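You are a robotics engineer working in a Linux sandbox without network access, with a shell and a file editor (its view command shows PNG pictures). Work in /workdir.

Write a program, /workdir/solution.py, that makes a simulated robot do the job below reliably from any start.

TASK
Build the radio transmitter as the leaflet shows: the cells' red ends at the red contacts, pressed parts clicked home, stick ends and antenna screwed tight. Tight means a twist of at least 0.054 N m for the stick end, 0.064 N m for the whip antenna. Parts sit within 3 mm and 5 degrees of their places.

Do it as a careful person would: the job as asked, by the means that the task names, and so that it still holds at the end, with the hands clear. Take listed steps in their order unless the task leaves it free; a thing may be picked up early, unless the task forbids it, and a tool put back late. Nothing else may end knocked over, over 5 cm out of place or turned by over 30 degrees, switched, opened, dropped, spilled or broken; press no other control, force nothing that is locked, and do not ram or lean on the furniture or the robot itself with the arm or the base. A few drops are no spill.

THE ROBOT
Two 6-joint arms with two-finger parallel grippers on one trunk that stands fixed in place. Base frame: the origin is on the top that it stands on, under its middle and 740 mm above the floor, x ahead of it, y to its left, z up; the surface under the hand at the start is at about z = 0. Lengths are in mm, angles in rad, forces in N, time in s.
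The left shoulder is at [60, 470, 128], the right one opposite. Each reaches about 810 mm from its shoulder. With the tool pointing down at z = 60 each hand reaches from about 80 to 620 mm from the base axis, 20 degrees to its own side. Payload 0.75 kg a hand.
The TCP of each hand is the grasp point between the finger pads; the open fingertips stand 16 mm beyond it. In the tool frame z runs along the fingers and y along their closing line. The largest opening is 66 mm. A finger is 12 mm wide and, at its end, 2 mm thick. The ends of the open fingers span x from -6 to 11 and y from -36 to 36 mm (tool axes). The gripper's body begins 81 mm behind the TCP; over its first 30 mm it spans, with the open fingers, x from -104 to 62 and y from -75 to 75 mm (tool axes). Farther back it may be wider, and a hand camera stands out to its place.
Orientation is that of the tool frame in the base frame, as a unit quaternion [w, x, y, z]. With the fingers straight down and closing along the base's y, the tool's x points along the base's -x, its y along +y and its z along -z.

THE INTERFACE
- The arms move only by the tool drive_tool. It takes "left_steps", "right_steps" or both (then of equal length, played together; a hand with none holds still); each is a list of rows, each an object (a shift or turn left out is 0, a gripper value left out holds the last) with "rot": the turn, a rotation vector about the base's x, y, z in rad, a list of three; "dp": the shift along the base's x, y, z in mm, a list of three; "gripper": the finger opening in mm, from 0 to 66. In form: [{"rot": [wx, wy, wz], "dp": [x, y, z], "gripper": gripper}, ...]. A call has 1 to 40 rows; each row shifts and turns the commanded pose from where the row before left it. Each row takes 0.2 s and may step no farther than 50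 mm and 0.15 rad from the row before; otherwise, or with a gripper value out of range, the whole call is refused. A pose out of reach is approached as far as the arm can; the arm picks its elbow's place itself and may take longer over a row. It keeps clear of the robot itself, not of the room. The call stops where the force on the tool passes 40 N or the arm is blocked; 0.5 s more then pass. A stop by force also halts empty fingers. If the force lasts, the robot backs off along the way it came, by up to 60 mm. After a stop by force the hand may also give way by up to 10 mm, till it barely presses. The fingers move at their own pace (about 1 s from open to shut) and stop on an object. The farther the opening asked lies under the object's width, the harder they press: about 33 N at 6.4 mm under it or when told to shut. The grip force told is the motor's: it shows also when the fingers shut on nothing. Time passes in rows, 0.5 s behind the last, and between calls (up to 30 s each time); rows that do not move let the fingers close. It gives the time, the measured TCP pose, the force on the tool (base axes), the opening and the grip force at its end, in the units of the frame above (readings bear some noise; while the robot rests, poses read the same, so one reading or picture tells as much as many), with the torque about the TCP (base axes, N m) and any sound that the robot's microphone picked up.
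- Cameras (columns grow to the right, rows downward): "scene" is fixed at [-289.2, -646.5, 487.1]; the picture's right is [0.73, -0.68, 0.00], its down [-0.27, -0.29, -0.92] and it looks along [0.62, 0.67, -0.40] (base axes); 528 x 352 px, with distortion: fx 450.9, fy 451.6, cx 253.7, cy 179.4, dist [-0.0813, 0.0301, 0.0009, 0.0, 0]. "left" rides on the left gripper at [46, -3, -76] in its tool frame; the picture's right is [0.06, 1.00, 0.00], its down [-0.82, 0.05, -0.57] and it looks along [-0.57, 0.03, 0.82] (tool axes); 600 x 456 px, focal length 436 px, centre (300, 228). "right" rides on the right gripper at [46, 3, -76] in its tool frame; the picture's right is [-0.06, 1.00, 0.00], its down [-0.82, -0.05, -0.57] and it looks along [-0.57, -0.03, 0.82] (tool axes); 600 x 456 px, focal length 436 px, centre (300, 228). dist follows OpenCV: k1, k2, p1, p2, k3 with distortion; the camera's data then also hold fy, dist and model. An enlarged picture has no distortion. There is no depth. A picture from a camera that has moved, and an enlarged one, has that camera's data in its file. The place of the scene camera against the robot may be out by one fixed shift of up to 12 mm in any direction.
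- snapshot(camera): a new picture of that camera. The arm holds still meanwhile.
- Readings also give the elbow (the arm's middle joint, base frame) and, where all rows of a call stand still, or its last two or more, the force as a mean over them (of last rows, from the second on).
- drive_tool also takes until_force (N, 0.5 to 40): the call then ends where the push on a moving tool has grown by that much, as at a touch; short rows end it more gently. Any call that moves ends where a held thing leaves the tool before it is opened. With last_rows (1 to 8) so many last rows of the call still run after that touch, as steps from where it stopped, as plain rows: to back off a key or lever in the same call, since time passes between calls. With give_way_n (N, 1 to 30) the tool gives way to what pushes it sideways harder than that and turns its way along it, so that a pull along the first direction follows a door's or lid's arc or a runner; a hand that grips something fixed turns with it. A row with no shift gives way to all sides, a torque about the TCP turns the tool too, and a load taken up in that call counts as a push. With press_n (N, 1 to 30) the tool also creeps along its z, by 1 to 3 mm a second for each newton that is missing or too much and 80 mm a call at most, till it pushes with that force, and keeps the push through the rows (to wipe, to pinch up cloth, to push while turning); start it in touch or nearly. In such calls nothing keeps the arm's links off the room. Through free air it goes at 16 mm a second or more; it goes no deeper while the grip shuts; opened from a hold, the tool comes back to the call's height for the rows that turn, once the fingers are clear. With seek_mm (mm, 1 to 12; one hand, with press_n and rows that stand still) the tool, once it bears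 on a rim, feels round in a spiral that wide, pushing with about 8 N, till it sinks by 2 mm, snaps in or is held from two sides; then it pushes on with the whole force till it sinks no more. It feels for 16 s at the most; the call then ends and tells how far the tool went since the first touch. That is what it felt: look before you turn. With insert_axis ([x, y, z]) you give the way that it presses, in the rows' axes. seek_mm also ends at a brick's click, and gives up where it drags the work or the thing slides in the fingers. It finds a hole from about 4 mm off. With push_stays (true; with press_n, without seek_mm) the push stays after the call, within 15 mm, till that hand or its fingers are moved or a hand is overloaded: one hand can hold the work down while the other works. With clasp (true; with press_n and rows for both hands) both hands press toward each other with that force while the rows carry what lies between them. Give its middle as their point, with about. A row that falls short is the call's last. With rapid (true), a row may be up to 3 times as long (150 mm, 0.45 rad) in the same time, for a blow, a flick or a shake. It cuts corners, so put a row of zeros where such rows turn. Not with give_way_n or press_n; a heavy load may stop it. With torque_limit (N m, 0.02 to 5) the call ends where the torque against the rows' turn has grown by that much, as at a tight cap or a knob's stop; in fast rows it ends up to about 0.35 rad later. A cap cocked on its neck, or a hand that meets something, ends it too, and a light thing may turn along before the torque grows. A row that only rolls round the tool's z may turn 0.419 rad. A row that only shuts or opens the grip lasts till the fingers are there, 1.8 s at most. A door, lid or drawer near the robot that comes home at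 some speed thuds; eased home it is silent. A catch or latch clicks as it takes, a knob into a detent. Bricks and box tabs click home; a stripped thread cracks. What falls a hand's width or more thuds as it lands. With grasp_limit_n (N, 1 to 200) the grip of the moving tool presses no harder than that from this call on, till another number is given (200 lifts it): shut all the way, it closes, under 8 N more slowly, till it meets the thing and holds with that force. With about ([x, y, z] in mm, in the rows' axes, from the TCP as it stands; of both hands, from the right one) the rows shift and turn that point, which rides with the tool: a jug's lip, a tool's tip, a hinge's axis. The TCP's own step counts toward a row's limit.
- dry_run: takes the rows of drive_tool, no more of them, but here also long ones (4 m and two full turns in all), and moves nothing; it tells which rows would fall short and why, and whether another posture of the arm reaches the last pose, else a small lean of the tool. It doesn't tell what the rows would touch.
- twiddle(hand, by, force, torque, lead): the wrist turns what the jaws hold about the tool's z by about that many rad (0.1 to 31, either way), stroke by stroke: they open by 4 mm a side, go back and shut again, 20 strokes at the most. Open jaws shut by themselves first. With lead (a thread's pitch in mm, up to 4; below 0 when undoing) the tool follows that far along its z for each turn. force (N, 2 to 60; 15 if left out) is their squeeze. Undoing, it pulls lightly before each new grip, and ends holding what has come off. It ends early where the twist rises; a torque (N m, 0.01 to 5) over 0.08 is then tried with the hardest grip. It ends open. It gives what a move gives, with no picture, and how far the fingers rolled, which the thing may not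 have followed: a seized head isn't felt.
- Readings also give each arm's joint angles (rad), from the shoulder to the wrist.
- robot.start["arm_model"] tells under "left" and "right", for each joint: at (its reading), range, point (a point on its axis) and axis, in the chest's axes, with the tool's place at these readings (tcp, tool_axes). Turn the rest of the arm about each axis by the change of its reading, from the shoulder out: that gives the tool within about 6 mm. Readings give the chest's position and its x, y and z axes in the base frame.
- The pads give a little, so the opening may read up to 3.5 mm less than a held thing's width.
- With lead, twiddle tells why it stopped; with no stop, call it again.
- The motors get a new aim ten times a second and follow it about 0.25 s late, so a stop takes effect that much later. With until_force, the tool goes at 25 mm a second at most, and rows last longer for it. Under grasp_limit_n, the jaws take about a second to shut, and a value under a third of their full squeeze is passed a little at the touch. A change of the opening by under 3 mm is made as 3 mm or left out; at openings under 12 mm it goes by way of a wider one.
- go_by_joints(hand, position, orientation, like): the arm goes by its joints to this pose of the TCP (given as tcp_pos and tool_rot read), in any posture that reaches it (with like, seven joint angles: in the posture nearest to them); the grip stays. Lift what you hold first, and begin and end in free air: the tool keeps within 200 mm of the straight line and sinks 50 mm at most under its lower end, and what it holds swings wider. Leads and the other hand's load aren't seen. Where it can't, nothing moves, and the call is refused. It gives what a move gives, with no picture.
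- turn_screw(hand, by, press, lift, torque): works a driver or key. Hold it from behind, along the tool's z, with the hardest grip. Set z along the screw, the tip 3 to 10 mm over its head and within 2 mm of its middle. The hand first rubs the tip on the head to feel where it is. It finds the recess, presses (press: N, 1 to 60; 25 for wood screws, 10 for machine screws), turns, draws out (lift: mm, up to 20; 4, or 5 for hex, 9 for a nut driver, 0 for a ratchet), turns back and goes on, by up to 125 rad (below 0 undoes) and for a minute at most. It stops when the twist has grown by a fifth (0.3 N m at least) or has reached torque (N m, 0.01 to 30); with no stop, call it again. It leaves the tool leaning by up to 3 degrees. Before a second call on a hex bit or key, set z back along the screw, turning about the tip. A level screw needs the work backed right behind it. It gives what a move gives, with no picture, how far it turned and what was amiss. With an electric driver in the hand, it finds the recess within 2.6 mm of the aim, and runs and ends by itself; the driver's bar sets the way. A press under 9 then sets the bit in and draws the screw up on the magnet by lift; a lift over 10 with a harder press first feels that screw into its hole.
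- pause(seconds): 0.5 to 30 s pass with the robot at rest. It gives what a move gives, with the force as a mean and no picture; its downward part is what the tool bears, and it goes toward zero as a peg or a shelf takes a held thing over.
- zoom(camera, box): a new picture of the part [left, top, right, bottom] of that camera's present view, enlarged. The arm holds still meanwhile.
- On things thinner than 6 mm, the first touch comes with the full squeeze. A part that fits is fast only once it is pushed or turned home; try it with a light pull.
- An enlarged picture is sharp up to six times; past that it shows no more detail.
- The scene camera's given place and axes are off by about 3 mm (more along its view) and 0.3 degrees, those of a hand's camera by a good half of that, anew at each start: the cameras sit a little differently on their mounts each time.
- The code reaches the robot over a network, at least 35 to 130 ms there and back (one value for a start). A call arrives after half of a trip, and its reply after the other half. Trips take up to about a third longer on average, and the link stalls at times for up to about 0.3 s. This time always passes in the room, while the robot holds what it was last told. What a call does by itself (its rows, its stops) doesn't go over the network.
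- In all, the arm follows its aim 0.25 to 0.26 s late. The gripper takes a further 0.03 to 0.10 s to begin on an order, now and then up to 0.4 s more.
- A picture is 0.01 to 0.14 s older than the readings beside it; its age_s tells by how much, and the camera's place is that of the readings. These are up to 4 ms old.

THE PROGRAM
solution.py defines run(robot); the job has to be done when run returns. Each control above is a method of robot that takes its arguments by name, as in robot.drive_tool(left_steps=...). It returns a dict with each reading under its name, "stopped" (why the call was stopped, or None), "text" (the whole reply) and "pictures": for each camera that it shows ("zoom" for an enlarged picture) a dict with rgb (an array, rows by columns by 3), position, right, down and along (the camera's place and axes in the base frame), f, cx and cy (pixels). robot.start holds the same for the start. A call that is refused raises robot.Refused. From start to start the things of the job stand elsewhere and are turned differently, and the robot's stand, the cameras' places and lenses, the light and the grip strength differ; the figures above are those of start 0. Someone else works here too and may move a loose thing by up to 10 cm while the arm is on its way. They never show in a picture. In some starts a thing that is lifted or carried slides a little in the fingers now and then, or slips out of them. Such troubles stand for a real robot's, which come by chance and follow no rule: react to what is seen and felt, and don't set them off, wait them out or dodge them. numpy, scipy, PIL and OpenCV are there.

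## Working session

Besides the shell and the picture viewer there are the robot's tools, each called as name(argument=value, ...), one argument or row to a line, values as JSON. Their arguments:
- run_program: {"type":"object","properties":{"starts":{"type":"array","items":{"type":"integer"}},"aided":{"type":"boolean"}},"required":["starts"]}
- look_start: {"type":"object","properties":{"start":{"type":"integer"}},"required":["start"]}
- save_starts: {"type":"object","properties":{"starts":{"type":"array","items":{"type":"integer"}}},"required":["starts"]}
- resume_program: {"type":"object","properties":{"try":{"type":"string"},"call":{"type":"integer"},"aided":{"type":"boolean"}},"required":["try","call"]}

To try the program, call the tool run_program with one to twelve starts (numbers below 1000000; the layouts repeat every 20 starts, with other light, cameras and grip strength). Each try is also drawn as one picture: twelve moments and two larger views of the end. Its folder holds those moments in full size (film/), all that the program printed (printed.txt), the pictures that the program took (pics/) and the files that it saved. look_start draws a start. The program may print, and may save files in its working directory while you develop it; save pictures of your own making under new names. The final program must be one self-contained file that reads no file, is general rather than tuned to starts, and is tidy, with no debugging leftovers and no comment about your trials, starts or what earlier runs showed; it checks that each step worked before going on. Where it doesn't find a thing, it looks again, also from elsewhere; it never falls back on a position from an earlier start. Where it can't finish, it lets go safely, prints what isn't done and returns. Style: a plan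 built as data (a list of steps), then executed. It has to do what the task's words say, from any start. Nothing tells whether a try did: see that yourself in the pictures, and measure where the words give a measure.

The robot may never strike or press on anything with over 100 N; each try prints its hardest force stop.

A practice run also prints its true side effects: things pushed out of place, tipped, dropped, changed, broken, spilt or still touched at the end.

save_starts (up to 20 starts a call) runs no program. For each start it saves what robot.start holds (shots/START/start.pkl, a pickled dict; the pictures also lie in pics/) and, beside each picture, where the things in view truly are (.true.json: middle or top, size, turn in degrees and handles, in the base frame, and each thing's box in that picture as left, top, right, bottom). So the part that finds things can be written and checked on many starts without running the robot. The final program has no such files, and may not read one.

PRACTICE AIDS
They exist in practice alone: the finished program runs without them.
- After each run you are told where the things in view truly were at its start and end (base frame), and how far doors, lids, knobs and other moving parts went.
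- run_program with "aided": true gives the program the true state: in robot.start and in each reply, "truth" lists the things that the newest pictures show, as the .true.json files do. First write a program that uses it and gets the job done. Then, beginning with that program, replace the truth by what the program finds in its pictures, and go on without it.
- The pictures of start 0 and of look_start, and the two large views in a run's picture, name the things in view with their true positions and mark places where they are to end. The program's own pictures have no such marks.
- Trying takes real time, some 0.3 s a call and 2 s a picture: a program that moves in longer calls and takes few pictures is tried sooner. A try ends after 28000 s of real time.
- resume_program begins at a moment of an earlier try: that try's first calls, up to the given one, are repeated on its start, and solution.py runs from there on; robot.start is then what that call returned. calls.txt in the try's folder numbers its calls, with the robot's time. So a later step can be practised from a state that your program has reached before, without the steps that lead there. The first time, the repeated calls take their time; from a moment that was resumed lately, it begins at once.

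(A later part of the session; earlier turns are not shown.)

View /workdir/pics/a.png

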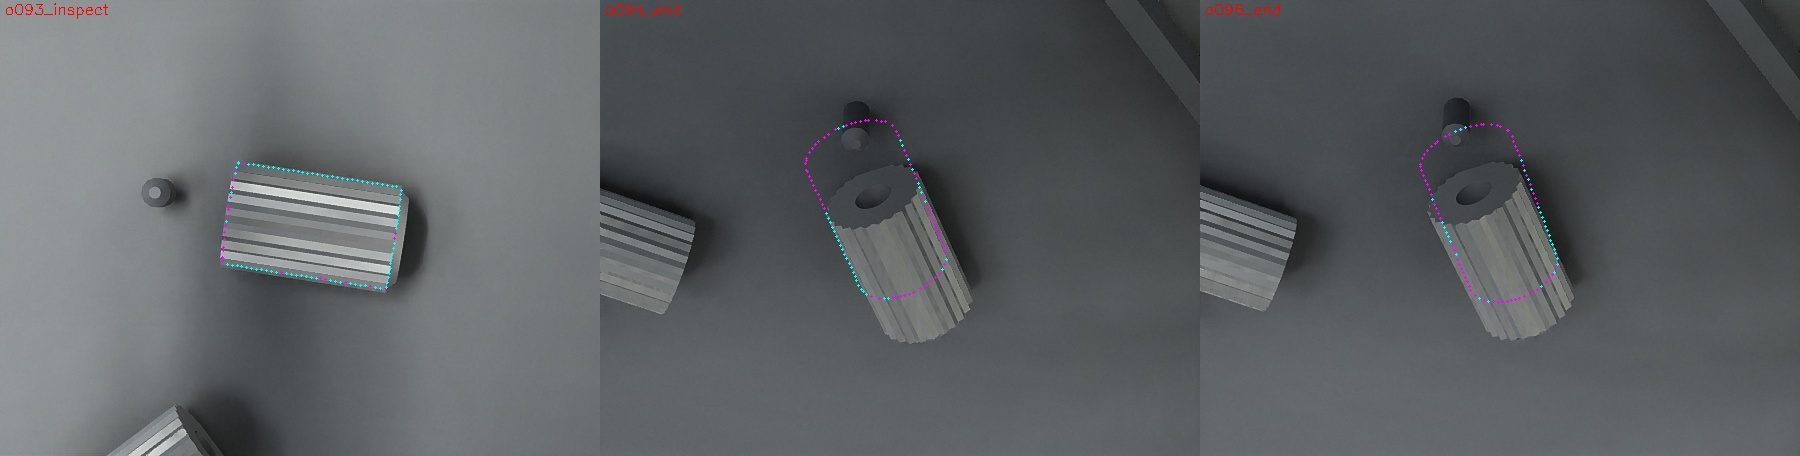

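```bash
cd /workdir/dev; ls; wc -l *.py | tail -40; grep -n "def hole_end" -A75 work.py
```

```text
L.sh
S.sh
T.sh
Y.sh
arm.py
b.sh
ba0.py
base.py
bd.sh
bench.py
cams0.pkl
case_par.pkl
case_par2.pkl
cellsheet.py
dbg.py
devtools.py
dq_006_start0_left.pkl
dq_006_start0_right.pkl
dq_006_start1_left.pkl
dq_006_start1_right.pkl
dq_006_start8_left.pkl
dq_006_start8_right.pkl
drops.py
dry2.pkl
dry2.py
e1.py
e10.py
e11.py
e2.py
e3.py
e4.py
e5.py
e6.py
e7.py
e8.py
e9.py
ed.py
endsheet.py
final.py
find.py
fit.py
flip_test.py
geom.py
job.py
k1.pkl
k1.py
k2.py
k3.py
k4.py
k5.py
k6.py
k7.py
kin.py
kin0.py
ly0.pkl
ly1.pkl
m_case.py
m_case2.py
m_finger.py
m_finger2.py
m_parts.py
mk.sh
old
old2
old3
old4
old5
parts.py
plot.py
resume.py
seats.py
shapes.py
sheet.py
t2.py
t3.py
t4.py
t5.py
t_case.py
t_cr.py
t_hole.py
t_ly.py
t_ly2.py
t_ly3.py
t_mod.py
t_parts.py
t_scr.py
t_stick.py
t_stick2.py
t_stick3.py
t_stick4.py
t_stick5.py
tight.py
tight2.py
ut.py
work.py
    34 k4.py
    11 k5.py
    22 k6.py
     8 k7.py
    52 kin.py
    19 kin0.py
    37 m_case.py
    11 m_case2.py
    19 m_finger.py
    14 m_finger2.py
    56 m_parts.py
   150 parts.py
     7 plot.py
     2 resume.py
    10 seats.py
    73 shapes.py
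     7 sheet.py
     6 t2.py
    24 t3.py
     5 t4.py
    11 t5.py
    19 t_case.py
    10 t_cr.py
    29 t_hole.py
    25 t_ly.py
     9 t_ly2.py
    19 t_ly3.py
    26 t_mod.py
    13 t_parts.py
    26 t_scr.py
    19 t_stick.py
    17 t_stick2.py
    18 t_stick3.py
    16 t_stick4.py
    18 t_stick5.py
    27 tight.py
    16 tight2.py
    12 ut.py
   531 work.py
  3434 total
415:    def hole_end(self, arm, part):
416-        """Looks at a lying round part from both ends, for its height and to turn its frame's x toward the hole."""
417-        kind, rays, votes = part.kind, [(apply(part.place, part.kind.axle * Z), Z)], []
418-        for turn, way in zip(kind.turns(), (1, -1)):
419-            place = part.place @ turn
420-            goal = arm.gaze(place[:3, 3], 225, heading(place[:3, 0]) + np.array([0, -0.3, 0.3]), (0, 0.1), (0, 40))
421-            if goal is not None:
422-                arm.travel(goal)
423-                view = View(arm, kind.box(place, 10))
424-                found = kind.fit(view, place, 2, part.hold)
425-                save_overlay(view, part.solids, found, "end")  # dev
426-                hole = holed(view, place @ pose((kind.foot, 0, kind.axle), rot(Y * math.pi / 2)), BORES[kind.name])
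427-                if hole or found.share > 0.4:
428-                    votes.append(way * (2 if hole else -1))
429-                if found.share > 0.4:
430-                    middle = apply(found.place, kind.axle * Z)
431-                    rays.append((middle, unit(view.eye[:3, 3] - middle)))
432-        if len(rays) < 2:
433-            raise Trouble("the %s has moved" % kind.name)
434-        across = [np.eye(3) - np.outer(way, way) for _, way in rays]
435-        middle = np.linalg.solve(sum(across), sum(a @ point for a, (point, _) in zip(across, rays)))
436-        part.place[:3, 3] = *middle[:2], max(middle[2] - kind.axle, 0)
437-        note("ends", votes, part.place[:3, 3], heading(part.place[:3, 0]) * 57.3)  # dev
438-        part.place = part.place @ kind.turns()[sum(votes) < 0]
439-
440-    def lay_down(self, arm, part, upright):
441-        """Tips a round part that stands on its head over onto its side."""
442-        point, width, _ = part.kind.grips[0]
443-        grasp = pinch(point, grip_turn(0, -0.55))
444-        part.place = max((part.place @ turn for turn in part.kind.turns()),
445-                         key=lambda at: arm.comfort(at @ grasp, 35)
446-                         + 0.1 * min(room(at @ grasp, width, part.around).min(), 4))
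447-        place = self.bare_spot(arm, part, grasp, width, pose(Z * width / 2 * math.sin(1.15), rot(-Y * 1.15)))
448-        return self.restage(arm, part, grasp, width, place, [LYING[upright], upright])
449-
450-    def stand_up(self, arm, part, upright):
451-        """Sets a lying part on its foot, or first where the hand has the room for that."""
452-        kind, width = part.kind, part.kind.grips[0][1]
453-        if len(kind.turns()) > 1:
454-            self.hole_end(arm, part)
455-        grasp = pinch((0, 0, kind.axle - 1.8 - 1.5 * (upright is ANTENNA)), grip_turn(0, 0.58))
456-        gap, points = room(part.place @ grasp, width, part.around).min(), self.obstacles(upright)
457-        ease = arm.comfort(part.place @ grasp, 35)
458-        note("lean grasp", gap, ease)  # dev
459-        if gap < 4 or ease < 0.03:
460-            _, plain, plain_width = self.grasps(arm, part)[0]
461-            place = self.bare_spot(arm, part, plain, plain_width, np.eye(4),
462-                                   lambda at: arm.comfort(at @ grasp) - (room(at @ grasp, width, points).min() < 8))
463-            return self.restage(arm, part, plain, plain_width, place, [kind, upright])
464-        tip = math.pi / 2 if upright is ANTENNA else 1.4
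465-        rest = pose(Z * (kind.foot * math.sin(tip) + kind.axle * math.cos(tip)), rot(Y * tip)) @ pose(-kind.axle * Z)
466-        place = self.bare_spot(arm, part, grasp, width, rest,
467-                               lambda at: arm.comfort(pose(at[:3, 3] + 30 * Z, grip_turn(math.pi))))
468-        return self.restage(arm, part, grasp, width, place, [upright, kind])
469-
470-    def hemmed_in(self, part):
471-        """Whether a part lies so close beside the case that the fingers have no room."""
472-        gap = max(room(part.place @ grasp, width, part.around).min() for grasp, width in part.kind.grasps())
473-        beside = self.on_case(apply(part.place, part.corners), 20).any() and not self.on_case(part.place[:3, 3])
474-        return beside and gap < 2.5
475-
476-    def ease(self, places, seats):
477-        """For each seat and each place of the case (x, y, yaw), how far inside its arm's reach the seat lies, in mm."""
478-        x, y, yaw = np.transpose(places)
479-        margins = []
480-        for arm, kind, seat in seats:
481-            at = x + 1j * y + complex(*seat[:2, 3]) * np.exp(1j * yaw) - complex(*SHOULDER[arm.side][:2])
482-            swing_left = (LIMITS[1, 0] - np.abs(np.angle(at) - arm.bias[0])) * np.abs(at)
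483-            roll = np.abs(wrap(heading(-kind.facing) + yaw - np.angle(at))) * kind.facing.any()
484-            roll_left = 150 * (LIMITS[1, 5] - abs(arm.bias[5]) - roll)
485-            margins.append(np.min([564 - np.abs(at), swing_left, roll_left, 350 - at.real], axis=0))
486-        return np.array(margins)
487-
488-    def reach(self, places, seats):
489-        """What places are worth: the next seat counts most, then the worst one, but little beyond a fair margin."""
490-        ease = self.ease(places, seats)
```

```bash
cd /workdir/dev; cat job.py
```

```text
from work import *

# ---------------------------------------------------------------- building

ROLL_RANGE = 2.7  # the wrist screws from minus this to plus this
FREE_RUN, THREAD = 15.8, 19.5  # the threads are three turns long: they end between so many rad and so many


class Builder(Worker):
    """The plan's actions. Each checks its work and raises Trouble if that is amiss."""

    def __init__(self, robot):
        super().__init__(robot)
        self.placed = None  # the part that is in its seat but not yet finished and checked

    def hand(self, side):
        return self.use(self.arms[side == "right"])

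    def learn(self, side):
        arm, before = self.hand(side), self.case
        self.study_case(arm, [(1.5, 0.5), (-1.5, 0.5), (0, 0.1), (2.4, 0.1), (-2.4, 0.1)])
        if self.other(arm).sightings:
            self.align(arm, before)
        self.survey(arm)

    def free_seats(self):
        """What is still to be mounted, in its order: (arm, kind, seat)."""
        steps = [step.details for step in PLAN if "seat" in step.details][sum(map(len, self.mounted.values())):]
        return [(self.arms[step["kind"].side == "right"], step["kind"], step["seat"]) for step in steps]

    def settle_case(self, margin):
        """Has the case where the arms reach all of its free seats with that margin, or as nearly as there is room."""
        seats = self.free_seats()
        for _ in range(3):
            now = *self.case[:2, 3], heading(self.case[:3, 0])
            note("case ease", self.ease(now, seats).min(), self.case[:3, 3], heading(self.case[:3, 0]) * 57.3) if margin or self.ease(now, seats).min() < 8 else 0  # dev
            if self.ease(now, seats).min() > margin:
                return
            goal = self.best_place(seats)
            if self.reach(goal, seats) < self.reach(now, seats) + 5:
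                return
            self.move_case(goal)

    def fetch(self, arm, kind, seat):
        """Gets a part into the hand so that it can go to its seat."""
        if arm.held:
            return
        self.settle_case(0)
        kinds = [kind, LYING[kind]] if kind in LYING else [kind]
        part = self.locate(self.use(arm), kinds)
        if self.hemmed_in(part):
            self.move_case(self.best_place(self.free_seats(), part.place[:3, 3]))
            part = self.locate(self.use(arm), kinds)
        for attempt in range(6):
            if part.kind is not kind:
                part = (self.stand_up if part.kind.axle else self.lay_down)(arm, part, kind)
                continue
            score, grasp, width, turned_seat = self.choose(arm, part, seat)
            alone, easy, easy_width = self.grasps(arm, part)[0]
            if score > (alone - 0.25 if attempt < 2 else min(alone - 0.25, -0.6)):
                part.seat = turned_seat
                return self.pick(arm, part, grasp, width)
            serving = sorted(((self.fitting(arm, kind, seat, *way)[0], way[0]) for way in kind.grasps()),
                             key=lambda s: -s[0])[:6]
            place = self.bare_spot(arm, part, easy, easy_width, kind.rest,
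                                   lambda at: max(score + arm.comfort(at @ grasp) for score, grasp in serving))
            part = self.restage(arm, part, easy, easy_width, place, kinds)
        raise Trouble("the %s can't be taken the right way" % kind.name)

    def insert(self, arm, force):
        """Brings the held part to its seat and pushes it in."""
        part = arm.held
        entered = max(3.5, part.kind.entry * 0.55)
        for _ in range(2):
            arm.heard = []
            height = arm.press(self.present(arm, part.seat)[2, 3], entered, force)
            note("pressed", height, arm.heard)  # dev
            if height < entered or arm.clicked():
                return
            arm.shift((part.kind.entry + 20) * Z, pace=5)
        self.missed.append((inv(self.case) @ arm.tool)[:3, 0])
        raise Trouble("the %s doesn't enter its seat" % part.kind.name)

    def click_in(self, kind, seat, force):
        """The part is pushed in the grip with no more than that force, lest it slide there; then by the fingertips."""
        arm = self.hand(kind.side)
        if not self.placed:
            self.fetch(arm, kind, seat)
            self.insert(arm, force)
            self.release(arm, 6, 35)
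        for _ in range(3):
            if not arm.clicked():
                self.push_home(arm, kind, self.placed.seat)
        if not arm.clicked():
            self.give_up_part(arm, "doesn't click home")
        self.finish(arm, 4, 7)

    def push_home(self, arm, kind, seat):
        """Pushes on the placed part with the fingertips: on its middle, or on its high end if it lies aslant."""
        ways = [raised(seat, z) @ pose(turn=rot(tilt * Y)) for z, tilt in ((2, 0), (5, 0), (4, 0.1), (4, -0.1))]
        at = self.sits(arm, ways, 4, 8)
        if at is None:
            self.give_up_part(arm, "is not in its seat")
        point = max(PUSH_POINTS[kind], key=lambda p: apply(at, p)[2] - 0.03 * abs(p[0]))
        pushes = [pinch(apply(at, point), (seat @ turn)[:3, :3] @ grip_turn(azimuth, lean))
                  for turn, azimuth, lean in product(kind.turns(), ALONG, kind.leans)]
        push = max(pushes, key=lambda p: arm.comfort(self.case @ p, 30) + 3 * (-p[2, 2] - 1))
        arm.travel(raised(self.case @ push, 28), opening=40)
        self.sight(arm, [(kind.solids, self.case @ at)])
        goal = self.case @ push
        arm.descend(goal, (18, 10, 5, 2), 5)
        arm.press(goal[2, 3] - apply(at, point)[2] + apply(seat, point)[2], 20, 36)
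        note("pushed", point, offset(seat, at) * DEG, arm.tool[:3, 3], arm.heard)  # dev
        arm.shift(15 * Z, pace=8)
        arm.let_go(50, 15)

    def lay_in(self, kind, seat):
        arm = self.hand(kind.side)
        if not self.placed:
            self.fetch(arm, kind, seat)
            self.insert(arm, 12)
            self.release(arm, 6, 35)
        self.finish(arm)

    def screw_on(self, kind, seat, torque):
        arm = self.hand(kind.side)
        if not self.placed:
            self.fetch(arm, kind, seat)
            self.insert(arm, 7)
            arm.floor = max(arm.floor, seat[2, 3] + kind.height + 18)
            self.release(arm, 9, 24)
        part = self.placed
        if not part.tight and self.sits(arm, [raised(part.seat, 1.5)], 5, 9) is None:
            self.give_up_part(arm, "doesn't stand on its thread")
        while not part.tight:
            if part.turned > 55:
                raise Trouble("the %s doesn't get tight" % kind.name)
            self.regrip(arm, part)
            self.stroke(arm, part, torque)
        self.finish(arm)

    def release(self, arm, wider, lift):
        self.placed = arm.held
        arm.let_go(self.placed.width + wider, lift)

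    def regrip(self, arm, part):
        """Winds the wrist back, sees where the case has crept to, and grips the part on its thread.

        The squeeze is set so that the fingers slip well before the thread could strip.
        """

        def grasp():
            point, turn = apply(self.case @ part.seat, 5 * Z), grip_turn(0)
            roll = backward(arm.side, pinch(point, turn))[5] - arm.bias[5]
            return pinch(point, turn @ rot(Z * (-ROLL_RANGE - roll)))

        go = arm.move if norm(offset(arm.tool, grasp())[:2]) < 20 else arm.travel
        go(raised(grasp(), 24), opening=part.width + 24)
        self.sight(arm, [(part.solids, self.case @ part.seat)])
        if not arm.descend(grasp(), (14, 7, 3, 0), part.width + 10):
            raise Trouble("the fingers met something beside the %s" % part.kind.name)
        arm.grip(0, 25 if part.turned < 26 else 33)
        note("regrip", arm.width, offset(grasp(), arm.tool) * DEG)  # dev
        if abs(arm.width - part.width) > 3:
            missing = arm.width < 6
            arm.let_go(part.width + 10)
            if missing:
                self.give_up_part(arm, "has left its thread")
            raise Trouble("the fingers missed the %s" % part.kind.name)
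        part.in_hand, arm.held = inv(arm.tool) @ self.case @ part.seat, part

    def stroke(self, arm, part, torque):
        """Turns the gripped part through the wrist's range, or till it is tight, and lets go.

        The fingers hold about twice the torque wanted, so it is tight when they slip round it at the thread's end.
        They have done so when they have worked their way down, or have been turned well on after that torque has
        stopped the wrist twice.
        """
        lead, top = arm.lean(4), 0.0
        while arm.read[5] < ROLL_RANGE - 0.3 and not part.tight:
            roll, ending, felt = arm.read[5], part.turned > FREE_RUN, len(part.stops) > 1
            limit = 4 * torque if felt else ending * (torque + 0.02)
            stopped = arm.twist(min(0.9 if ending else 1.8, ROLL_RANGE - roll), lead, limit)
            part.turned += arm.read[5] - roll
            part.stops += [part.turned] * stopped
            top = max(top, arm.tool[2, 3])
            turned_on = felt and (stopped or part.turned > max(part.stops[1] + 0.6, THREAD - 0.4))
            part.tight = turned_on or (part.turned > THREAD and top - arm.tool[2, 3] > 2.8)
            note("   twist", part.turned, arm.reply[arm.side + "_torque"][2], arm.tool[:3, 3], arm.force, arm.width, "STOP" * stopped, true_yaw(arm, part, self.case) if part.turned > FREE_RUN else "")  # dev
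            if stopped and not part.tight:
                lead = arm.lean(4)
        if not part.tight:
            arm.lean(-4)
        arm.let_go(part.width + 9, 35 if part.tight else 24)
        note("   after", true_yaw(arm, part, self.case)) if part.tight else 0  # dev

    def give_up_part(self, arm, why):
        """Takes the placed part to be loose again, so that it is looked for on the case."""
        name, self.placed = self.placed.kind.name, None
        arm.lost[name] = self.case[:3, 3]
        raise Trouble("the %s %s" % (name, why))

    def sits(self, arm, ways, shift, tilt):
        """The placed part's pose on the case, if it is within so many mm and degrees of one of these poses; else None.

        It is looked at from where the hand is, then from above.
        """
        kind = self.placed.kind
        for afresh in False, True:
            if afresh:
                middle = apply(self.case @ ways[0], kind.corners.mean(0))
                goal = arm.gaze(middle, 200, leans=(0.45, 0.3, 0.6), spare=(0, 50))
                arm.travel(arm.tool if goal is None else goal, opening=66)
            self.sight(arm, [(kind.solids, self.case @ ways[0])])
            view, fits, blinds = View(arm, kind.box(self.case @ ways[0], 10)), [], [(self.solids, self.case)]
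            for way, doubt in product(ways, (1, 2.5)):
                found = view.fit(kind.solids, self.case @ way, doubt, spread((2, 2, 1), 2), 5, blinds)
                fits.append((found, offset(way, inv(self.case) @ found.place)))
            found, miss = max(fits, key=lambda f: f[0].share - 0.06 * norm(f[1][:3]))
            note("set", found.share, found.count, miss * DEG)  # dev
            save_overlay(view, kind.solids, found, "set")  # dev
            near = norm(miss[:3]) < shift and norm(miss[3:5]) < math.radians(tilt)
            if near and found.share > (0.3 if afresh else 0.45):
                return inv(self.case) @ found.place
        return None

    def finish(self, arm, shift=3, tilt=5):
        """Checks the placed part and counts it as a piece of the case from now on."""
        kind, seat = self.placed.kind, self.placed.seat
        if self.sits(arm, [seat], shift, tilt) is None:
            self.give_up_part(arm, "doesn't sit right")
        self.mounted.setdefault(kind, []).append(seat)
        self.solids = self.solids[len(CASE_FLOOR) * (kind is PLATE):] + [solid.moved(seat) for solid in kind.solids]
        self.points = np.vstack([self.points, apply(seat, kind.points)])
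        self.placed = None
        self.forget()

    def rise(self, arm):
        """Gets the hand up out of the work; a part that is in its seat stays there."""
        if arm.held and arm.held is self.placed:
            arm.let_go(arm.held.width + 9)
        arm.move(raised(arm.tool, max(0.0, arm.floor + arm.lowest(arm.tool) - arm.tool[2, 3])), pace=15)

    def regroup(self, thorough):
        """After a trouble: gets the hand clear and takes stock. A held part is kept unless it is to be thorough."""
        arm = self.busy
        arm.stale = True
        self.rise(arm)
        if arm.held and arm.held.seat is None:
            self.put_aside(arm)
        if arm.held:
            self.use(self.other(arm))
        else:
            self.find_case(arm)
        for arm in self.arms:
            if arm.held and thorough:
                self.put_aside(self.use(arm))
                self.find_case(arm)
        if self.left.views and self.right.views:
            self.settle_case(0)

    def withdraw(self):
        """Sets down what the hands still hold, and takes them away from the work."""
        self.rise(self.busy)
        for arm in self.busy, self.other(self.busy):
            if arm.held:
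                self.put_aside(arm)
            self.park(arm)


# ---------------------------------------------------------------- the plan


class Step:
    def __init__(self, name, action, **details):
        self.name, self.action, self.details = name, action, details


PLAN = [
    Step("look round with the left hand", Builder.learn, side="left"),
    Step("look round with the right hand", Builder.learn, side="right"),
    Step("set the case within reach", Builder.settle_case, margin=10),
    Step("first cell", Builder.click_in, kind=CELL, seat=flat(-42, -38, 10.3), force=12),
    Step("second cell", Builder.click_in, kind=CELL, seat=flat(42, -38, 10.3), force=12),
    Step("radio module", Builder.click_in, kind=MODULE, seat=flat(0, 16, 6.5), force=15),
    Step("red gimbal", Builder.lay_in, kind=RED, seat=flat(-50, 20, 6.5)),
    Step("blue gimbal", Builder.lay_in, kind=BLUE, seat=flat(50, 20, 6.5)),
    Step("face plate", Builder.click_in, kind=PLATE, seat=flat(0, 0, 30), force=34),
    Step("screen", Builder.click_in, kind=SCREEN, seat=flat(0, -36, 33.1), force=7),
    Step("first trim knob", Builder.click_in, kind=KNOB, seat=flat(-74, 54, 35), force=20),
    Step("second trim knob", Builder.click_in, kind=KNOB, seat=flat(74, 54, 35), force=20),
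    Step("first stick end", Builder.screw_on, kind=STICK, seat=flat(-50, 20, 42.1), torque=0.054),
    Step("second stick end", Builder.screw_on, kind=STICK, seat=flat(50, 20, 42.1), torque=0.054),
    Step("whip antenna", Builder.screw_on, kind=ANTENNA, seat=flat(0, 54, 35.1), torque=0.064),
]
CLEAR_HANDS = Step("clear the hands", Builder.withdraw)
TRIES = 6


def carry_out(builder, step, refusal):
    """Does one step, again after a trouble. False if it can't be done."""
    for attempt in range(TRIES):
        try:
            if attempt and step is not CLEAR_HANDS:
                builder.regroup(thorough=attempt > 1)
            step.action(builder, **step.details)
            return True
        except (Trouble, refusal, ValueError, cv2.error) as trouble:
            print("%s: %s" % (step.name, trouble))
            note("TROUBLE", step.name, trouble, "" if isinstance(trouble, Trouble) else traceback.format_exc())  # dev
    return False


def run(robot):
    robot = Counted(robot); LOG.append(open("log.txt", "w")); t0, c0 = time.time(), time.process_time()  # dev
    if RESUME: robot.start = dict(robot.start, pictures=pickle.load(open("/workdir/shots/0/start.pkl", "rb"))["pictures"])  # dev
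    builder, todo = Builder(robot), list(PLAN)
    if RESUME: builder, more = load_state(robot, RESUME); todo = PLAN[more["n"]:]  # dev
    if HACK: exec(HACK)  # dev
    def mark(): note("=====", todo[0].name if todo else "clear", "real", round(time.time() - t0), "cpu", round(time.process_time() - c0), "sim", robot.t, "MB", resource.getrusage(0).ru_maxrss // 1000); dump_state(builder, len(PLAN) - len(todo), n=len(PLAN) - len(todo))  # dev
    mark()  # dev
    while todo and carry_out(builder, todo[0], robot.Refused):
        todo.pop(0)
        mark()  # dev
    if not carry_out(builder, CLEAR_HANDS, robot.Refused):
        todo.append(CLEAR_HANDS)
    print("not done: " + ", ".join(step.name for step in todo) if todo else "the transmitter is built")
    note("===== end real", round(time.time() - t0), "cpu", round(time.process_time() - c0), "sim", robot.t)  # dev
```

```bash
cd /workdir/dev; sed -n 1,414p work.py
```

```text
from bench import *

# ---------------------------------------------------------------- handling parts


def room(tool, width, points, slack=2.0):
    """How far each finger can open beyond a width before it meets one of the points, or passes within slack of it."""
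    x, y, z = apply(inv(tool), points).T
    back = 16 - z
    if np.any((back > 88) & (x > -112) & (x < 70) & (np.abs(y) < 83)):
        return np.full(2, -10.0)
    near = (back > -1.5) & (np.abs(x - 3) < 5 + slack + 0.25 * back)
    gap = np.abs(y) - width / 2 - 1.9 - 0.28 * np.maximum(back, 0)
    return np.array([gap[near & (side * y > width / 2 - 1)].min(initial=16.0) for side in (1, -1)])


def within(points, centre, radius):
    return points[np.linalg.norm(points[:, :2] - centre[:2], axis=1) < radius]


class Worker(Bench):
    def __init__(self, robot):
        super().__init__(robot)
        self.mounted, self.tall = {}, {}  # the seats that each kind has taken; points on the tall parts that wait
        self.forget()

    def forget(self):
        """Clears what has been learnt the hard way about the part at work."""
        self.vain = np.zeros((0, 3))  # where it was looked for in vain
        self.bumps = []  # where the fingers met something beside it
        self.missed = []  # how the hand stood when it missed its seat

    def survey(self, arm):
        super().survey(arm)
        for kind in (RED, BLUE, ANTENNA):
            if kind.side == arm.side and kind not in self.mounted:
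                for _, at in kind.spots(arm.views, 1):
                    self.tall[kind] = apply(raised(at, 3), kind.points[::4])

    def obstacles(self, but=None):
        """Points on the case and on the tall parts that wait in the tray."""
        return np.vstack([apply(self.case, self.points[self.points[:, 2] > 25][::3])]
                         + [points for kind, points in self.tall.items() if not but or kind.name != but.name])

    def clutter(self, view, part):
        """Points on whatever the picture shows close round a part, taken to be as high as a tray's rim.

        The part's own shadow is left out: it lies near it, gets lighter outward and doesn't run on in a straight line.
        """
        eye, grid = view.eye[:3, 3], ground_grid(part.place[:3, 3], part.kind.radius + 22, 0.7, 15.0)
        creases, clear = view.colours(grid, view.picture.creases())
        own = np.zeros(grid.shape[:2], np.uint8)
        for solid in part.solids:
            rays = apply(part.place, solid.points) - eye
            corners = (eye + rays * (15 - eye[2]) / rays[:, 2:] - grid[0, 0])[:, :2] / 0.7
            cv2.fillConvexPoly(own, cv2.convexHull(np.int32(corners.round())), 1)
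        apart = 0.7 * cv2.distanceTransform(1 - own, cv2.DIST_L2, 5)
        light = np.log(view.colours(grid)[0].mean(-1) + 12)
        darkens = sum(a * b for a, b in zip(np.gradient(light), np.gradient(apart))) < -0.02
        marked = clear & (creases > 0.5) & (apart > 2.2)
        sure = np.uint8(marked & (darkens | (apart > 8.5)))
        lines = cv2.HoughLinesP(np.uint8(marked), 1, math.pi / 180, 30, minLineLength=45, maxLineGap=12)
        for x0, y0, x1, y1 in [] if lines is None else lines.reshape(-1, 4):
            if max(apart[y0, x0], apart[y1, x1]) > 13:
                cv2.line(sure, (x0, y0), (x1, y1), 1)
        points = grid[marked & (0.7 * cv2.distanceTransform(1 - sure, cv2.DIST_L2, 5) < 3)]
        if LOG: im = np.uint8(view.colours(grid)[0]); im[marked] //= 2; im[marked & (0.7 * cv2.distanceTransform(1 - sure, cv2.DIST_L2, 5) < 3)] = 255, 0, 255; cv2.imwrite("c%03d.png" % len(VIEWS), im[::-1, :, ::-1])  # dev
        return np.vstack([points + Z, points - 4 * Z])

    def inspect(self, arm, kinds, guess, level=0.0, at_case=False):
        """Takes a close look from above at a place where a part may be, lying in one of these ways on that level."""
        centre = apply(guess, kinds[0].corners.mean(0))
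        goal = arm.gaze(centre, 175 + kinds[0].radius * 0.6, leans=(0.6, 0.45, 0.75, 0.9), spare=(0, 50, 100))
        if goal is None:
            return None
        arm.travel(goal, opening=66)
        view = View(arm, kinds[0].box(guess, 18))
        if not at_case:
            view.blinds.append((CASE_BOX, inv(view.eye) @ self.case))
        starts = [(kind, at) for kind in kinds for _, at in kind.spots([view], 2, level)] + [(kinds[0], guess)]
        fits = []

        def best():
            return max(fits, key=lambda f: f[0], default=(0, None, None))

        def try_fit(kind, at, handicap, tilt):
            found = kind.fit(view, at, 3 + tilt / 5, spread((6, 6, 3 + tilt / 3), (tilt, tilt, 10)))
            if found.place[2, 3] > level - 9:
                fits.append(((found.share - handicap) * min(found.count / 40, 1), kind, found))

        for stage, (handicap, tilt, shifts) in enumerate([
                (0, 0.5, [flat(0, 0)]), (0.06, 5, [flat(0, 0)]),
                (0, 0.5, [flat(0, 0, 0, yaw) for yaw in (-0.6, -0.3, 0.3, 0.6) if kinds[0].period]),
                (0.12, 15, [flat(0, 0, height) for height in (0, 9, -9, 18)[:4 if at_case else 2]])]):
            if stage > 1 and best()[0] > 0.7:
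                break
            for (kind, at), shift in product(starts, shifts):
                try_fit(kind, at @ shift, handicap, tilt)
        for _ in range(2):
            score, kind, found = best()
            if 0.25 < score < 0.6 and kind.radius > 15:
                for at in kind.jogs(found.place):
                    try_fit(kind, at, 0.08, 12)
        note("inspect", kinds[0].name, kinds[0].axle, guess[:3, 3], np.array([f[0] for f in fits])[:12], *[x for s, k, f in [max(fits, key=lambda f: f[0])] for x in (s, f.count, f.place[:3, 3], rotvec(f.place[:3, :3]) * 57.3)] if fits else [])  # dev
        fits and save_overlay(view, max(fits, key=lambda f: f[0])[1].solids, max(fits, key=lambda f: f[0])[2], "inspect")  # dev
        bests = [max((f for f in fits if f[1] is kind), key=lambda f: f[0], default=(0, kind, None)) for kind in kinds]
        for score, kind, found in sorted(bests, key=lambda f: (f[1] is STICK, -f[0])):
            if score < 0.3 or not view.painted(kind.solids, found.place):
                continue
            part = Part(kind, found.place, found.hold)
            if kind in UPTURNED and holed(view, raised(found.place, kind.height), BORES[kind.name]):
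                part = Part(UPTURNED[kind], found.place, found.hold)
            elif score < kind.proof - 0.1 * at_case:
                continue
            beside = apply(self.case, self.points) if at_case else self.clutter(view, part)
            part.around = np.vstack([beside, within(self.obstacles(kind), centre, 220), *self.bumps])
            if kind is not STICK or self.side_look(arm, part):
                return part
        return None

    def refit(self, view, part):
        """Fits a part, which has been seen from above, in a view from the side. On the case it may stand aslant."""
        found = part.kind.fit(view, part.place, 2.5, loosen(part.hold, 0.7, 0.3))
        if found.share < 0.7:
            other = part.kind.fit(view, part.place, 5, loosen(part.hold, 2, 0.3))
            found = other if other.share > found.share + 0.1 else found
        if found.share < 0.5 and self.on_case(part.place[:3, 3]):
            top = part.kind.height * Z
            for tilt in X, Y, -X, -Y:
                aslant = part.place @ pose(top, rot(0.2 * tilt)) @ pose(-top)
                found = max(found, part.kind.fit(view, aslant, 3, spread((1.5, 1.5, 3), 10)), key=lambda f: f.share)
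        return found

    def side_look(self, arm, part):
        """Whether what looks like an upright stick end from above is one from the side, too."""
        goal = arm.gaze(apply(part.place, 10 * Z), 215, leans=(0, 0.15), spare=(0, 40))
        if goal is None or len(within(self.lookalikes(STICK), part.place[:3, 3], 10)):
            return False
        arm.travel(goal)
        view = View(arm, part.kind.box(part.place, 10))
        found = self.refit(view, part)
        part.place, part.hold = found.place, found.hold
        note("side", found.share, fluted(view, found.place), found.place[:3, 3], rotvec(found.place[:3, :3]) * 57.3)  # dev
        save_overlay(view, part.solids, found, "side")  # dev
        return found.share > 0.35 and found.share + fluted(view, found.place) > 0.85

    def candidates(self, views, kinds, level, taken, count):
        """Where the views show a part that lies in one of these ways: (its way, its place), the likeliest first.

        Places count for less where it has been looked for in vain, and where the leaflet's drawings are.
        """
        found = []
        for kind in kinds:
            free = []
            for score, at in kind.spots(views, 30, level):
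                doubts = len(within(self.vain, at[:3, 3], 12)) + (at[0, 3] > 440 and abs(at[1, 3]) < 330)
                if not len(within(taken, at[:3, 3], 8)):
                    free.append((score * 0.65 ** doubts / kind.likeness, kind, at))
            free.sort(key=lambda c: -c[0])
            found += [c for c in free[:count] if c[0] > 0.7 * free[0][0]]
        note("candidates", level, [(round(s, 2), k.axle, at[:2, 3].round()) for s, k, at in found])  # dev
        return [(kind, at) for _, kind, at in sorted(found, key=lambda c: -c[0])]

    def lookalikes(self, kind):
        """Places on the case where what looks like such a part is to be left alone: its mounted twin, the button."""
        places = [seat[:3, 3] for seat in self.mounted.get(kind, [])] + [BUTTON] * (PLATE in self.mounted)
        return apply(self.case, np.reshape(places, (-1, 3)))

    def places_to_look(self, arm, kinds):
        """Places where a part may be: (its way of lying, its place, the level under it, whether that is at the case).

        It looks about anew when they run out.
        """
        for attempt in range(3):
            if attempt or kinds[0].name in arm.lost and self.on_case(arm.lost[kinds[0].name], 50):
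                level, view = 33.0 if PLATE in self.mounted else 12.0, self.find_case(arm)[0]
                for kind, at in self.candidates([view], kinds, level, self.lookalikes(kinds[0]), 3):
                    if self.on_case(at[:3, 3], 25):
                        yield kind, at, level * self.on_case(at[:3, 3]), True
            if attempt or arm.stale:
                self.survey(arm)
            for kind, at in self.candidates(arm.views, kinds, 0.0, arm.gone, 2 + attempt):
                yield kind, at, 0.0, False

    def locate(self, arm, kinds):
        """Finds a part that lies in one of these ways."""
        for kind, at, level, at_case in self.places_to_look(arm, kinds):
            part = self.inspect(arm, [kind] + [other for other in kinds if other is not kind], at, level, at_case)
            if part and not len(within(self.lookalikes(kinds[0]), part.place[:3, 3], 10)):
                return part
            self.vain = np.vstack([self.vain, at[:3, 3]])
        raise Trouble("the %s is not to be seen" % kinds[0].name)

    def grasps(self, arm, part):
        """The ways to take a part where it lies: (score, grasp, width), the best first."""
        options = []
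        for grasp, width in part.kind.grasps():
            take = part.place @ grasp
            gap = min(room(take, width, part.around).min(), 70 - width)
            score = arm.comfort(take, 35) + 0.02 * min(gap, 8) + 0.1 * min(gap - 3, 0) \
                - 0.2 * abs(grasp[2, 0]) - 0.004 * norm(apply(grasp, (3 - part.kind.beyond, 0, 16))[:2])
            options.append((score, grasp, width))
        return sorted(options, key=lambda o: -o[0])

    def fitting(self, arm, kind, seat, grasp, width):
        """How well a grasp serves at the seat, and the turn of the seat with which it serves best."""
        points, options = within(self.points, seat[:3, 3], 130), []
        probes = [(15, y, 40) for y in (-70, -50, -30, 30, 50, 70)]
        for turn in kind.turns():
            at = seat @ turn @ grasp
            put, gap = self.case @ at, room(at, width, points).min()
            in_sight = (np.abs(apply(at, probes)[:, :2]) < (92, 70)).all(1).mean()
            misses = sum(at[:3, 0] @ way > 0.8 for way in self.missed)
            score = arm.comfort(put, kind.entry + 30) - 0.32 + 0.12 * in_sight - 0.15 * (at[:3, 0] @ kind.facing < 0) \
                + 0.015 * min(gap, 5) - (gap < 2) - 0.1 * misses
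            options.append((score, seat @ turn))
        return max(options, key=lambda o: o[0])

    def choose(self, arm, part, seat):
        """The best grasp for taking a part straight to its seat: (score, grasp, width, the seat's turn that suits)."""
        options = []
        for ease, grasp, width in self.grasps(arm, part)[:120 // len(part.kind.turns()) + 30]:
            score, turned_seat = self.fitting(arm, part.kind, seat, grasp, width)
            options.append((ease + score, grasp, width, turned_seat))
        best = max(options, key=lambda o: o[0])  # dev
        note("choose", best[0], best[2], best[1][:3, 3], best[1][:3, 0], best[3][:3, 0], "pick alone", self.grasps(arm, part)[0][0])  # dev
        return max(options, key=lambda o: o[0])

    def pick(self, arm, part, grasp, width):
        kind = part.kind
        gaps = np.clip(room(part.place @ grasp, width, part.around) / 2 + 0.4, 1.2, min(7, (66 - width) / 2))
        opening, aside = width + gaps.sum(), pose(Y * (gaps[0] - gaps[1]) / 2)
        arm.travel(raised(part.place @ grasp @ aside, 32), opening=max(opening, min(66, width + 14)))
        view = View(arm, kind.box(part.place, 6))
        found = self.refit(view, part)
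        note("hover", gaps, found.share, found.count, offset(part.place, found.place) * DEG, found.place[:3, 3], rotvec(found.place[:3, :3]) * 57.3)  # dev
        save_overlay(view, part.solids, found, "hover")  # dev
        if found.share < 0.4:
            raise Trouble("the %s has moved" % kind.name)
        part.place = found.place
        heights = (22, 13, 7, 3, 0) if gaps.min() < 4 else (15, 5, 0)
        down = arm.descend(part.place @ grasp @ aside, heights, opening if arm.width > opening + 1.5 else None)
        tips = apply(arm.tool, [(3, side * (opening / 2 + 1), 16) for side in (1, -1)])
        part.in_hand = inv(arm.tool) @ part.place
        part.in_hand[1, 3] -= apply(part.in_hand, grasp[:3, 3])[1]
        if down:
            arm.grip(0)
            note("gripped", arm.width, width, arm.force)  # dev
        if not down or not -4.5 < arm.width - width < max(0.8, 0.04 * width):
            self.bumps.append(np.vstack([tips + height * Z for height in (0, 4)]))
            arm.let_go(opening, 30)
            if kind.axle and abs(gaps[0] - gaps[1]) > 1 and abs(grasp[1, 1]) > 0.9:
                self.roll_away(arm, part, arm.tool[:3, 1] * np.sign(gaps[0] - gaps[1]))
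            raise Trouble("the fingers don't get hold of the %s" % kind.name)
        arm.held, part.width, part.pinched = part, width, apply(grasp, (3, 0, 16))
        arm.gone = np.vstack([arm.gone, apply(part.place, kind.points)])
        arm.lost.pop(kind.name, None)
        self.tall = {other: points for other, points in self.tall.items() if other.name != kind.name}
        arm.shift(22 * Z, pace=6)
        if kind.side and self.on_case(part.place[:3, 3]):
            self.check_free(arm)

    def check_free(self, arm):
        """Makes sure that the case hasn't come up along with a part that was taken out of it."""
        try:
            self.sight(arm)
        except Trouble:
            part = arm.held
            arm.shift(-26 * Z, pace=3, until_force=8)
            arm.let_go(part.width + 6)
            arm.lost[part.kind.name] = self.case[:3, 3]
            raise Trouble("the %s is stuck in the case" % part.kind.name) from None

    def roll_away(self, arm, part, way):
        """Rolls a lying part some millimetres that way under the shut fingertips, off what it lies against."""
        top = apply(part.place, 2 * part.kind.axle * Z)
        goal = max((pinch(top, grip_turn(heading(way) + turn)) for turn in ALONG), key=arm.comfort)
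        arm.travel(raised(goal, 25), opening=0)
        arm.descend(goal, (15, 8, 3))
        arm.shift(-9 * Z, pace=1.5, until_force=3)
        arm.shift(13 * way, pace=3)
        arm.shift(30 * Z)
        self.bumps = []

    def set_down(self, arm, place, floor=None):
        """Carries the held part to a bare place, lowers it till it touches and lets go."""
        part = arm.held
        goal = place @ inv(part.in_hand)
        arm.travel(raised(goal, 22), floor)
        arm.descend(goal, (14, 9))
        arm.shift(-14 * Z, pace=1.5, until_force=4)
        note("set down", offset(goal, arm.tool) * DEG, arm.force, arm.reply["stopped"])  # dev
        part.place = arm.tool @ part.in_hand
        arm.let_go(part.width + 12)

    def bare_spot(self, arm, part, grasp, width, rest, suits=lambda place: 0.0):
        """A place on the bare table near a part, where it can lie as `rest`, in the direction that suits best."""
        kind, space = part.kind, self.open_space()
        from_case = np.linalg.norm(np.maximum(np.abs(apply(inv(self.case), TABLE)[..., :2]) - (94, 66), 0), axis=-1)
        distance = np.linalg.norm(TABLE[..., :2] - part.place[:2, 3], axis=-1)
        reach = np.linalg.norm(TABLE[..., :2] - SHOULDER[arm.side][:2], axis=-1)
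        space = np.minimum(space, from_case - 20)
        worth = np.minimum(space, kind.radius + 28) - 0.04 * distance - 0.06 * np.abs(reach - 330)
        worth[(TABLE[..., 0] < 130) | (TABLE[..., 0] > 400)] = -np.inf
        points, best = self.obstacles(kind), (-np.inf,)
        for k in np.argsort(-worth[::6, ::6], axis=None)[:16]:
            for yaw in ROUND:
                place = flat(*TABLE[::6, ::6].reshape(-1, 3)[k, :2], 0, yaw) @ rest
                score = 0.01 * worth[::6, ::6].flat[k] + arm.comfort(place @ grasp, 40) + suits(place) \
                    - (room(place @ grasp, width, points).min() < 8)
                best = max(best, (score, place), key=lambda b: b[0])
        note("spot", best[0], best[1][:3, 3])  # dev
        return best[1]

    def put_aside(self, arm):
        """Sets what the hand holds down: a small part on the bare table, a big one where it came from."""
        part = arm.held
        place = part.place
        if part.kind.radius < 60:
            place = self.bare_spot(arm, part, inv(part.in_hand), part.width, part.kind.rest)
        self.set_down(arm, place)

    def restage(self, arm, part, grasp, width, place, kinds):
        """Moves a part to a place from where it can be taken better, and finds it there again."""
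        self.pick(arm, part, grasp, width)
        self.set_down(arm, place)
        middle = part.place[:3, 3] + part.place[:3, 2] * part.kind.axle
        part = self.inspect(arm, kinds, flat(*middle[:2], 0, heading(part.place[:3, 0])))
        if part is None:
            raise Trouble("the %s is not where it was put" % kinds[0].name)
        return part

    def measure(self, arm):
        """Sees how the held part sits between the fingers."""
        part, arm.held = arm.held, None
        guess = arm.tool @ part.in_hand
        view = View(arm, part.kind.box(guess, 4))
        arm.held = part

        def fit(guess, doubt, hold):
            return view.fit(part.solids, guess, doubt, in_axes(hold, arm.tool), 5)

        found = max((fit(guess, doubt, spread((2, 1, 1.2), (2, 3, 2))) for doubt in (1, 2.5)), key=lambda f: f.share)
        wanted = found.share + 0.12
        for drop, turn in product((0, 4, 9, 14), (0, -0.15, 0.15, -0.35, 0.35)):
            if found.share > 0.62 or drop > part.kind.height - 5:
                break
            slid = arm.tool @ pose((3, 0, 14 + drop), rot(Y * turn)) @ pose((-3, 0, -14)) @ part.in_hand
            other = fit(fit(slid, 4, spread((3, 1, 3), (2, 6, 2))).place, 2, spread((3, 1, 3), (2, 6, 2)))
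            if other.share > wanted:
                found, wanted = other, other.share
        note("in hand", found.share, found.count, offset(part.in_hand, inv(arm.tool) @ found.place) * DEG, (inv(arm.tool) @ found.place)[:3, 3], arm.width)  # dev
        save_overlay(view, part.solids, found, "hand")  # dev
        if found.share < 0.45:
            part.seat = None
            raise Trouble("the %s can't be made out between the fingers" % part.kind.name)
        part.in_hand = inv(arm.tool) @ found.place

    def sight(self, arm, blinds=()):
        """Puts the case's place right by a picture from where the hand is."""
        view, fits = View(arm), []
        for doubt in 2, 5, 10:
            hold = spread((doubt, doubt, 0.7), (0.25, 0.25, doubt / 3))
            fits.append(view.fit(self.solids, self.case, doubt, hold, 5, blinds))
            if fits[-1].share > 0.65:
                break
        found = max(fits, key=lambda f: f.share - 0.04 * min(norm(offset(self.case, f.place)[:3]), 4))
        note("sight", np.array([f.share for f in fits]), found.count, offset(self.case, found.place) * DEG)  # dev
        save_overlay(view, self.solids, found, "case")  # dev
        if found.share < 0.33 + 7 / max(found.count, 1):
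            raise Trouble("the case is not where it was")
        self.case = found.place

    def aim(self, arm, seat):
        """The tool's pose that puts the held part on its seat."""
        part = arm.held
        place, now = self.case @ seat, arm.tool @ part.in_hand
        if not part.kind.period:
            place = pose(place[:3, 3], swing(now[:3, 2], place[:3, 2]) @ now[:3, :3])
        return place @ inv(part.in_hand)

    def present(self, arm, seat):
        """Carries the held part to its seat and lowers it till it just enters."""
        part, entry = arm.held, arm.held.kind.entry
        for _ in range(3):
            arm.travel(raised(self.case @ seat @ inv(part.in_hand), entry + 28))
            self.measure(arm)
            self.sight(arm)
            goal = self.aim(arm, seat)
            gap = room(raised(inv(self.case) @ goal, 2.5), part.width, within(self.points, seat[:3, 3], 130), 0).min()
            if goal[2, 2] > -0.88 or gap < -1 or apply(part.in_hand, part.pinched)[2] > 22:
                part.seat = None
                raise Trouble("the %s has slid too far in the fingers" % part.kind.name)
            if norm(offset(arm.tool, goal)[3:]) > 0.03:
                arm.move(raised(goal, entry + 31))
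            arm.descend(goal, entry + np.array([20, 12, 6]))
            self.measure(arm)
            self.sight(arm)
            goal = self.aim(arm, seat)
            miss = offset(arm.tool, goal)
            note("   aim", miss * DEG)  # dev
            if norm(miss[:2]) < 4 and norm(miss[3:]) < 0.045:
                break

        def heights():
            for height in 3.5, 2.6, 1.8, 1.2, 0.7:
                yield entry + height
                if height < 3 and norm(offset(arm.tool, goal)[:2]) < 0.5:
                    break
            yield from (entry - 0.5, entry - 2.5)

        arm.descend(goal, heights())
        return goal
```

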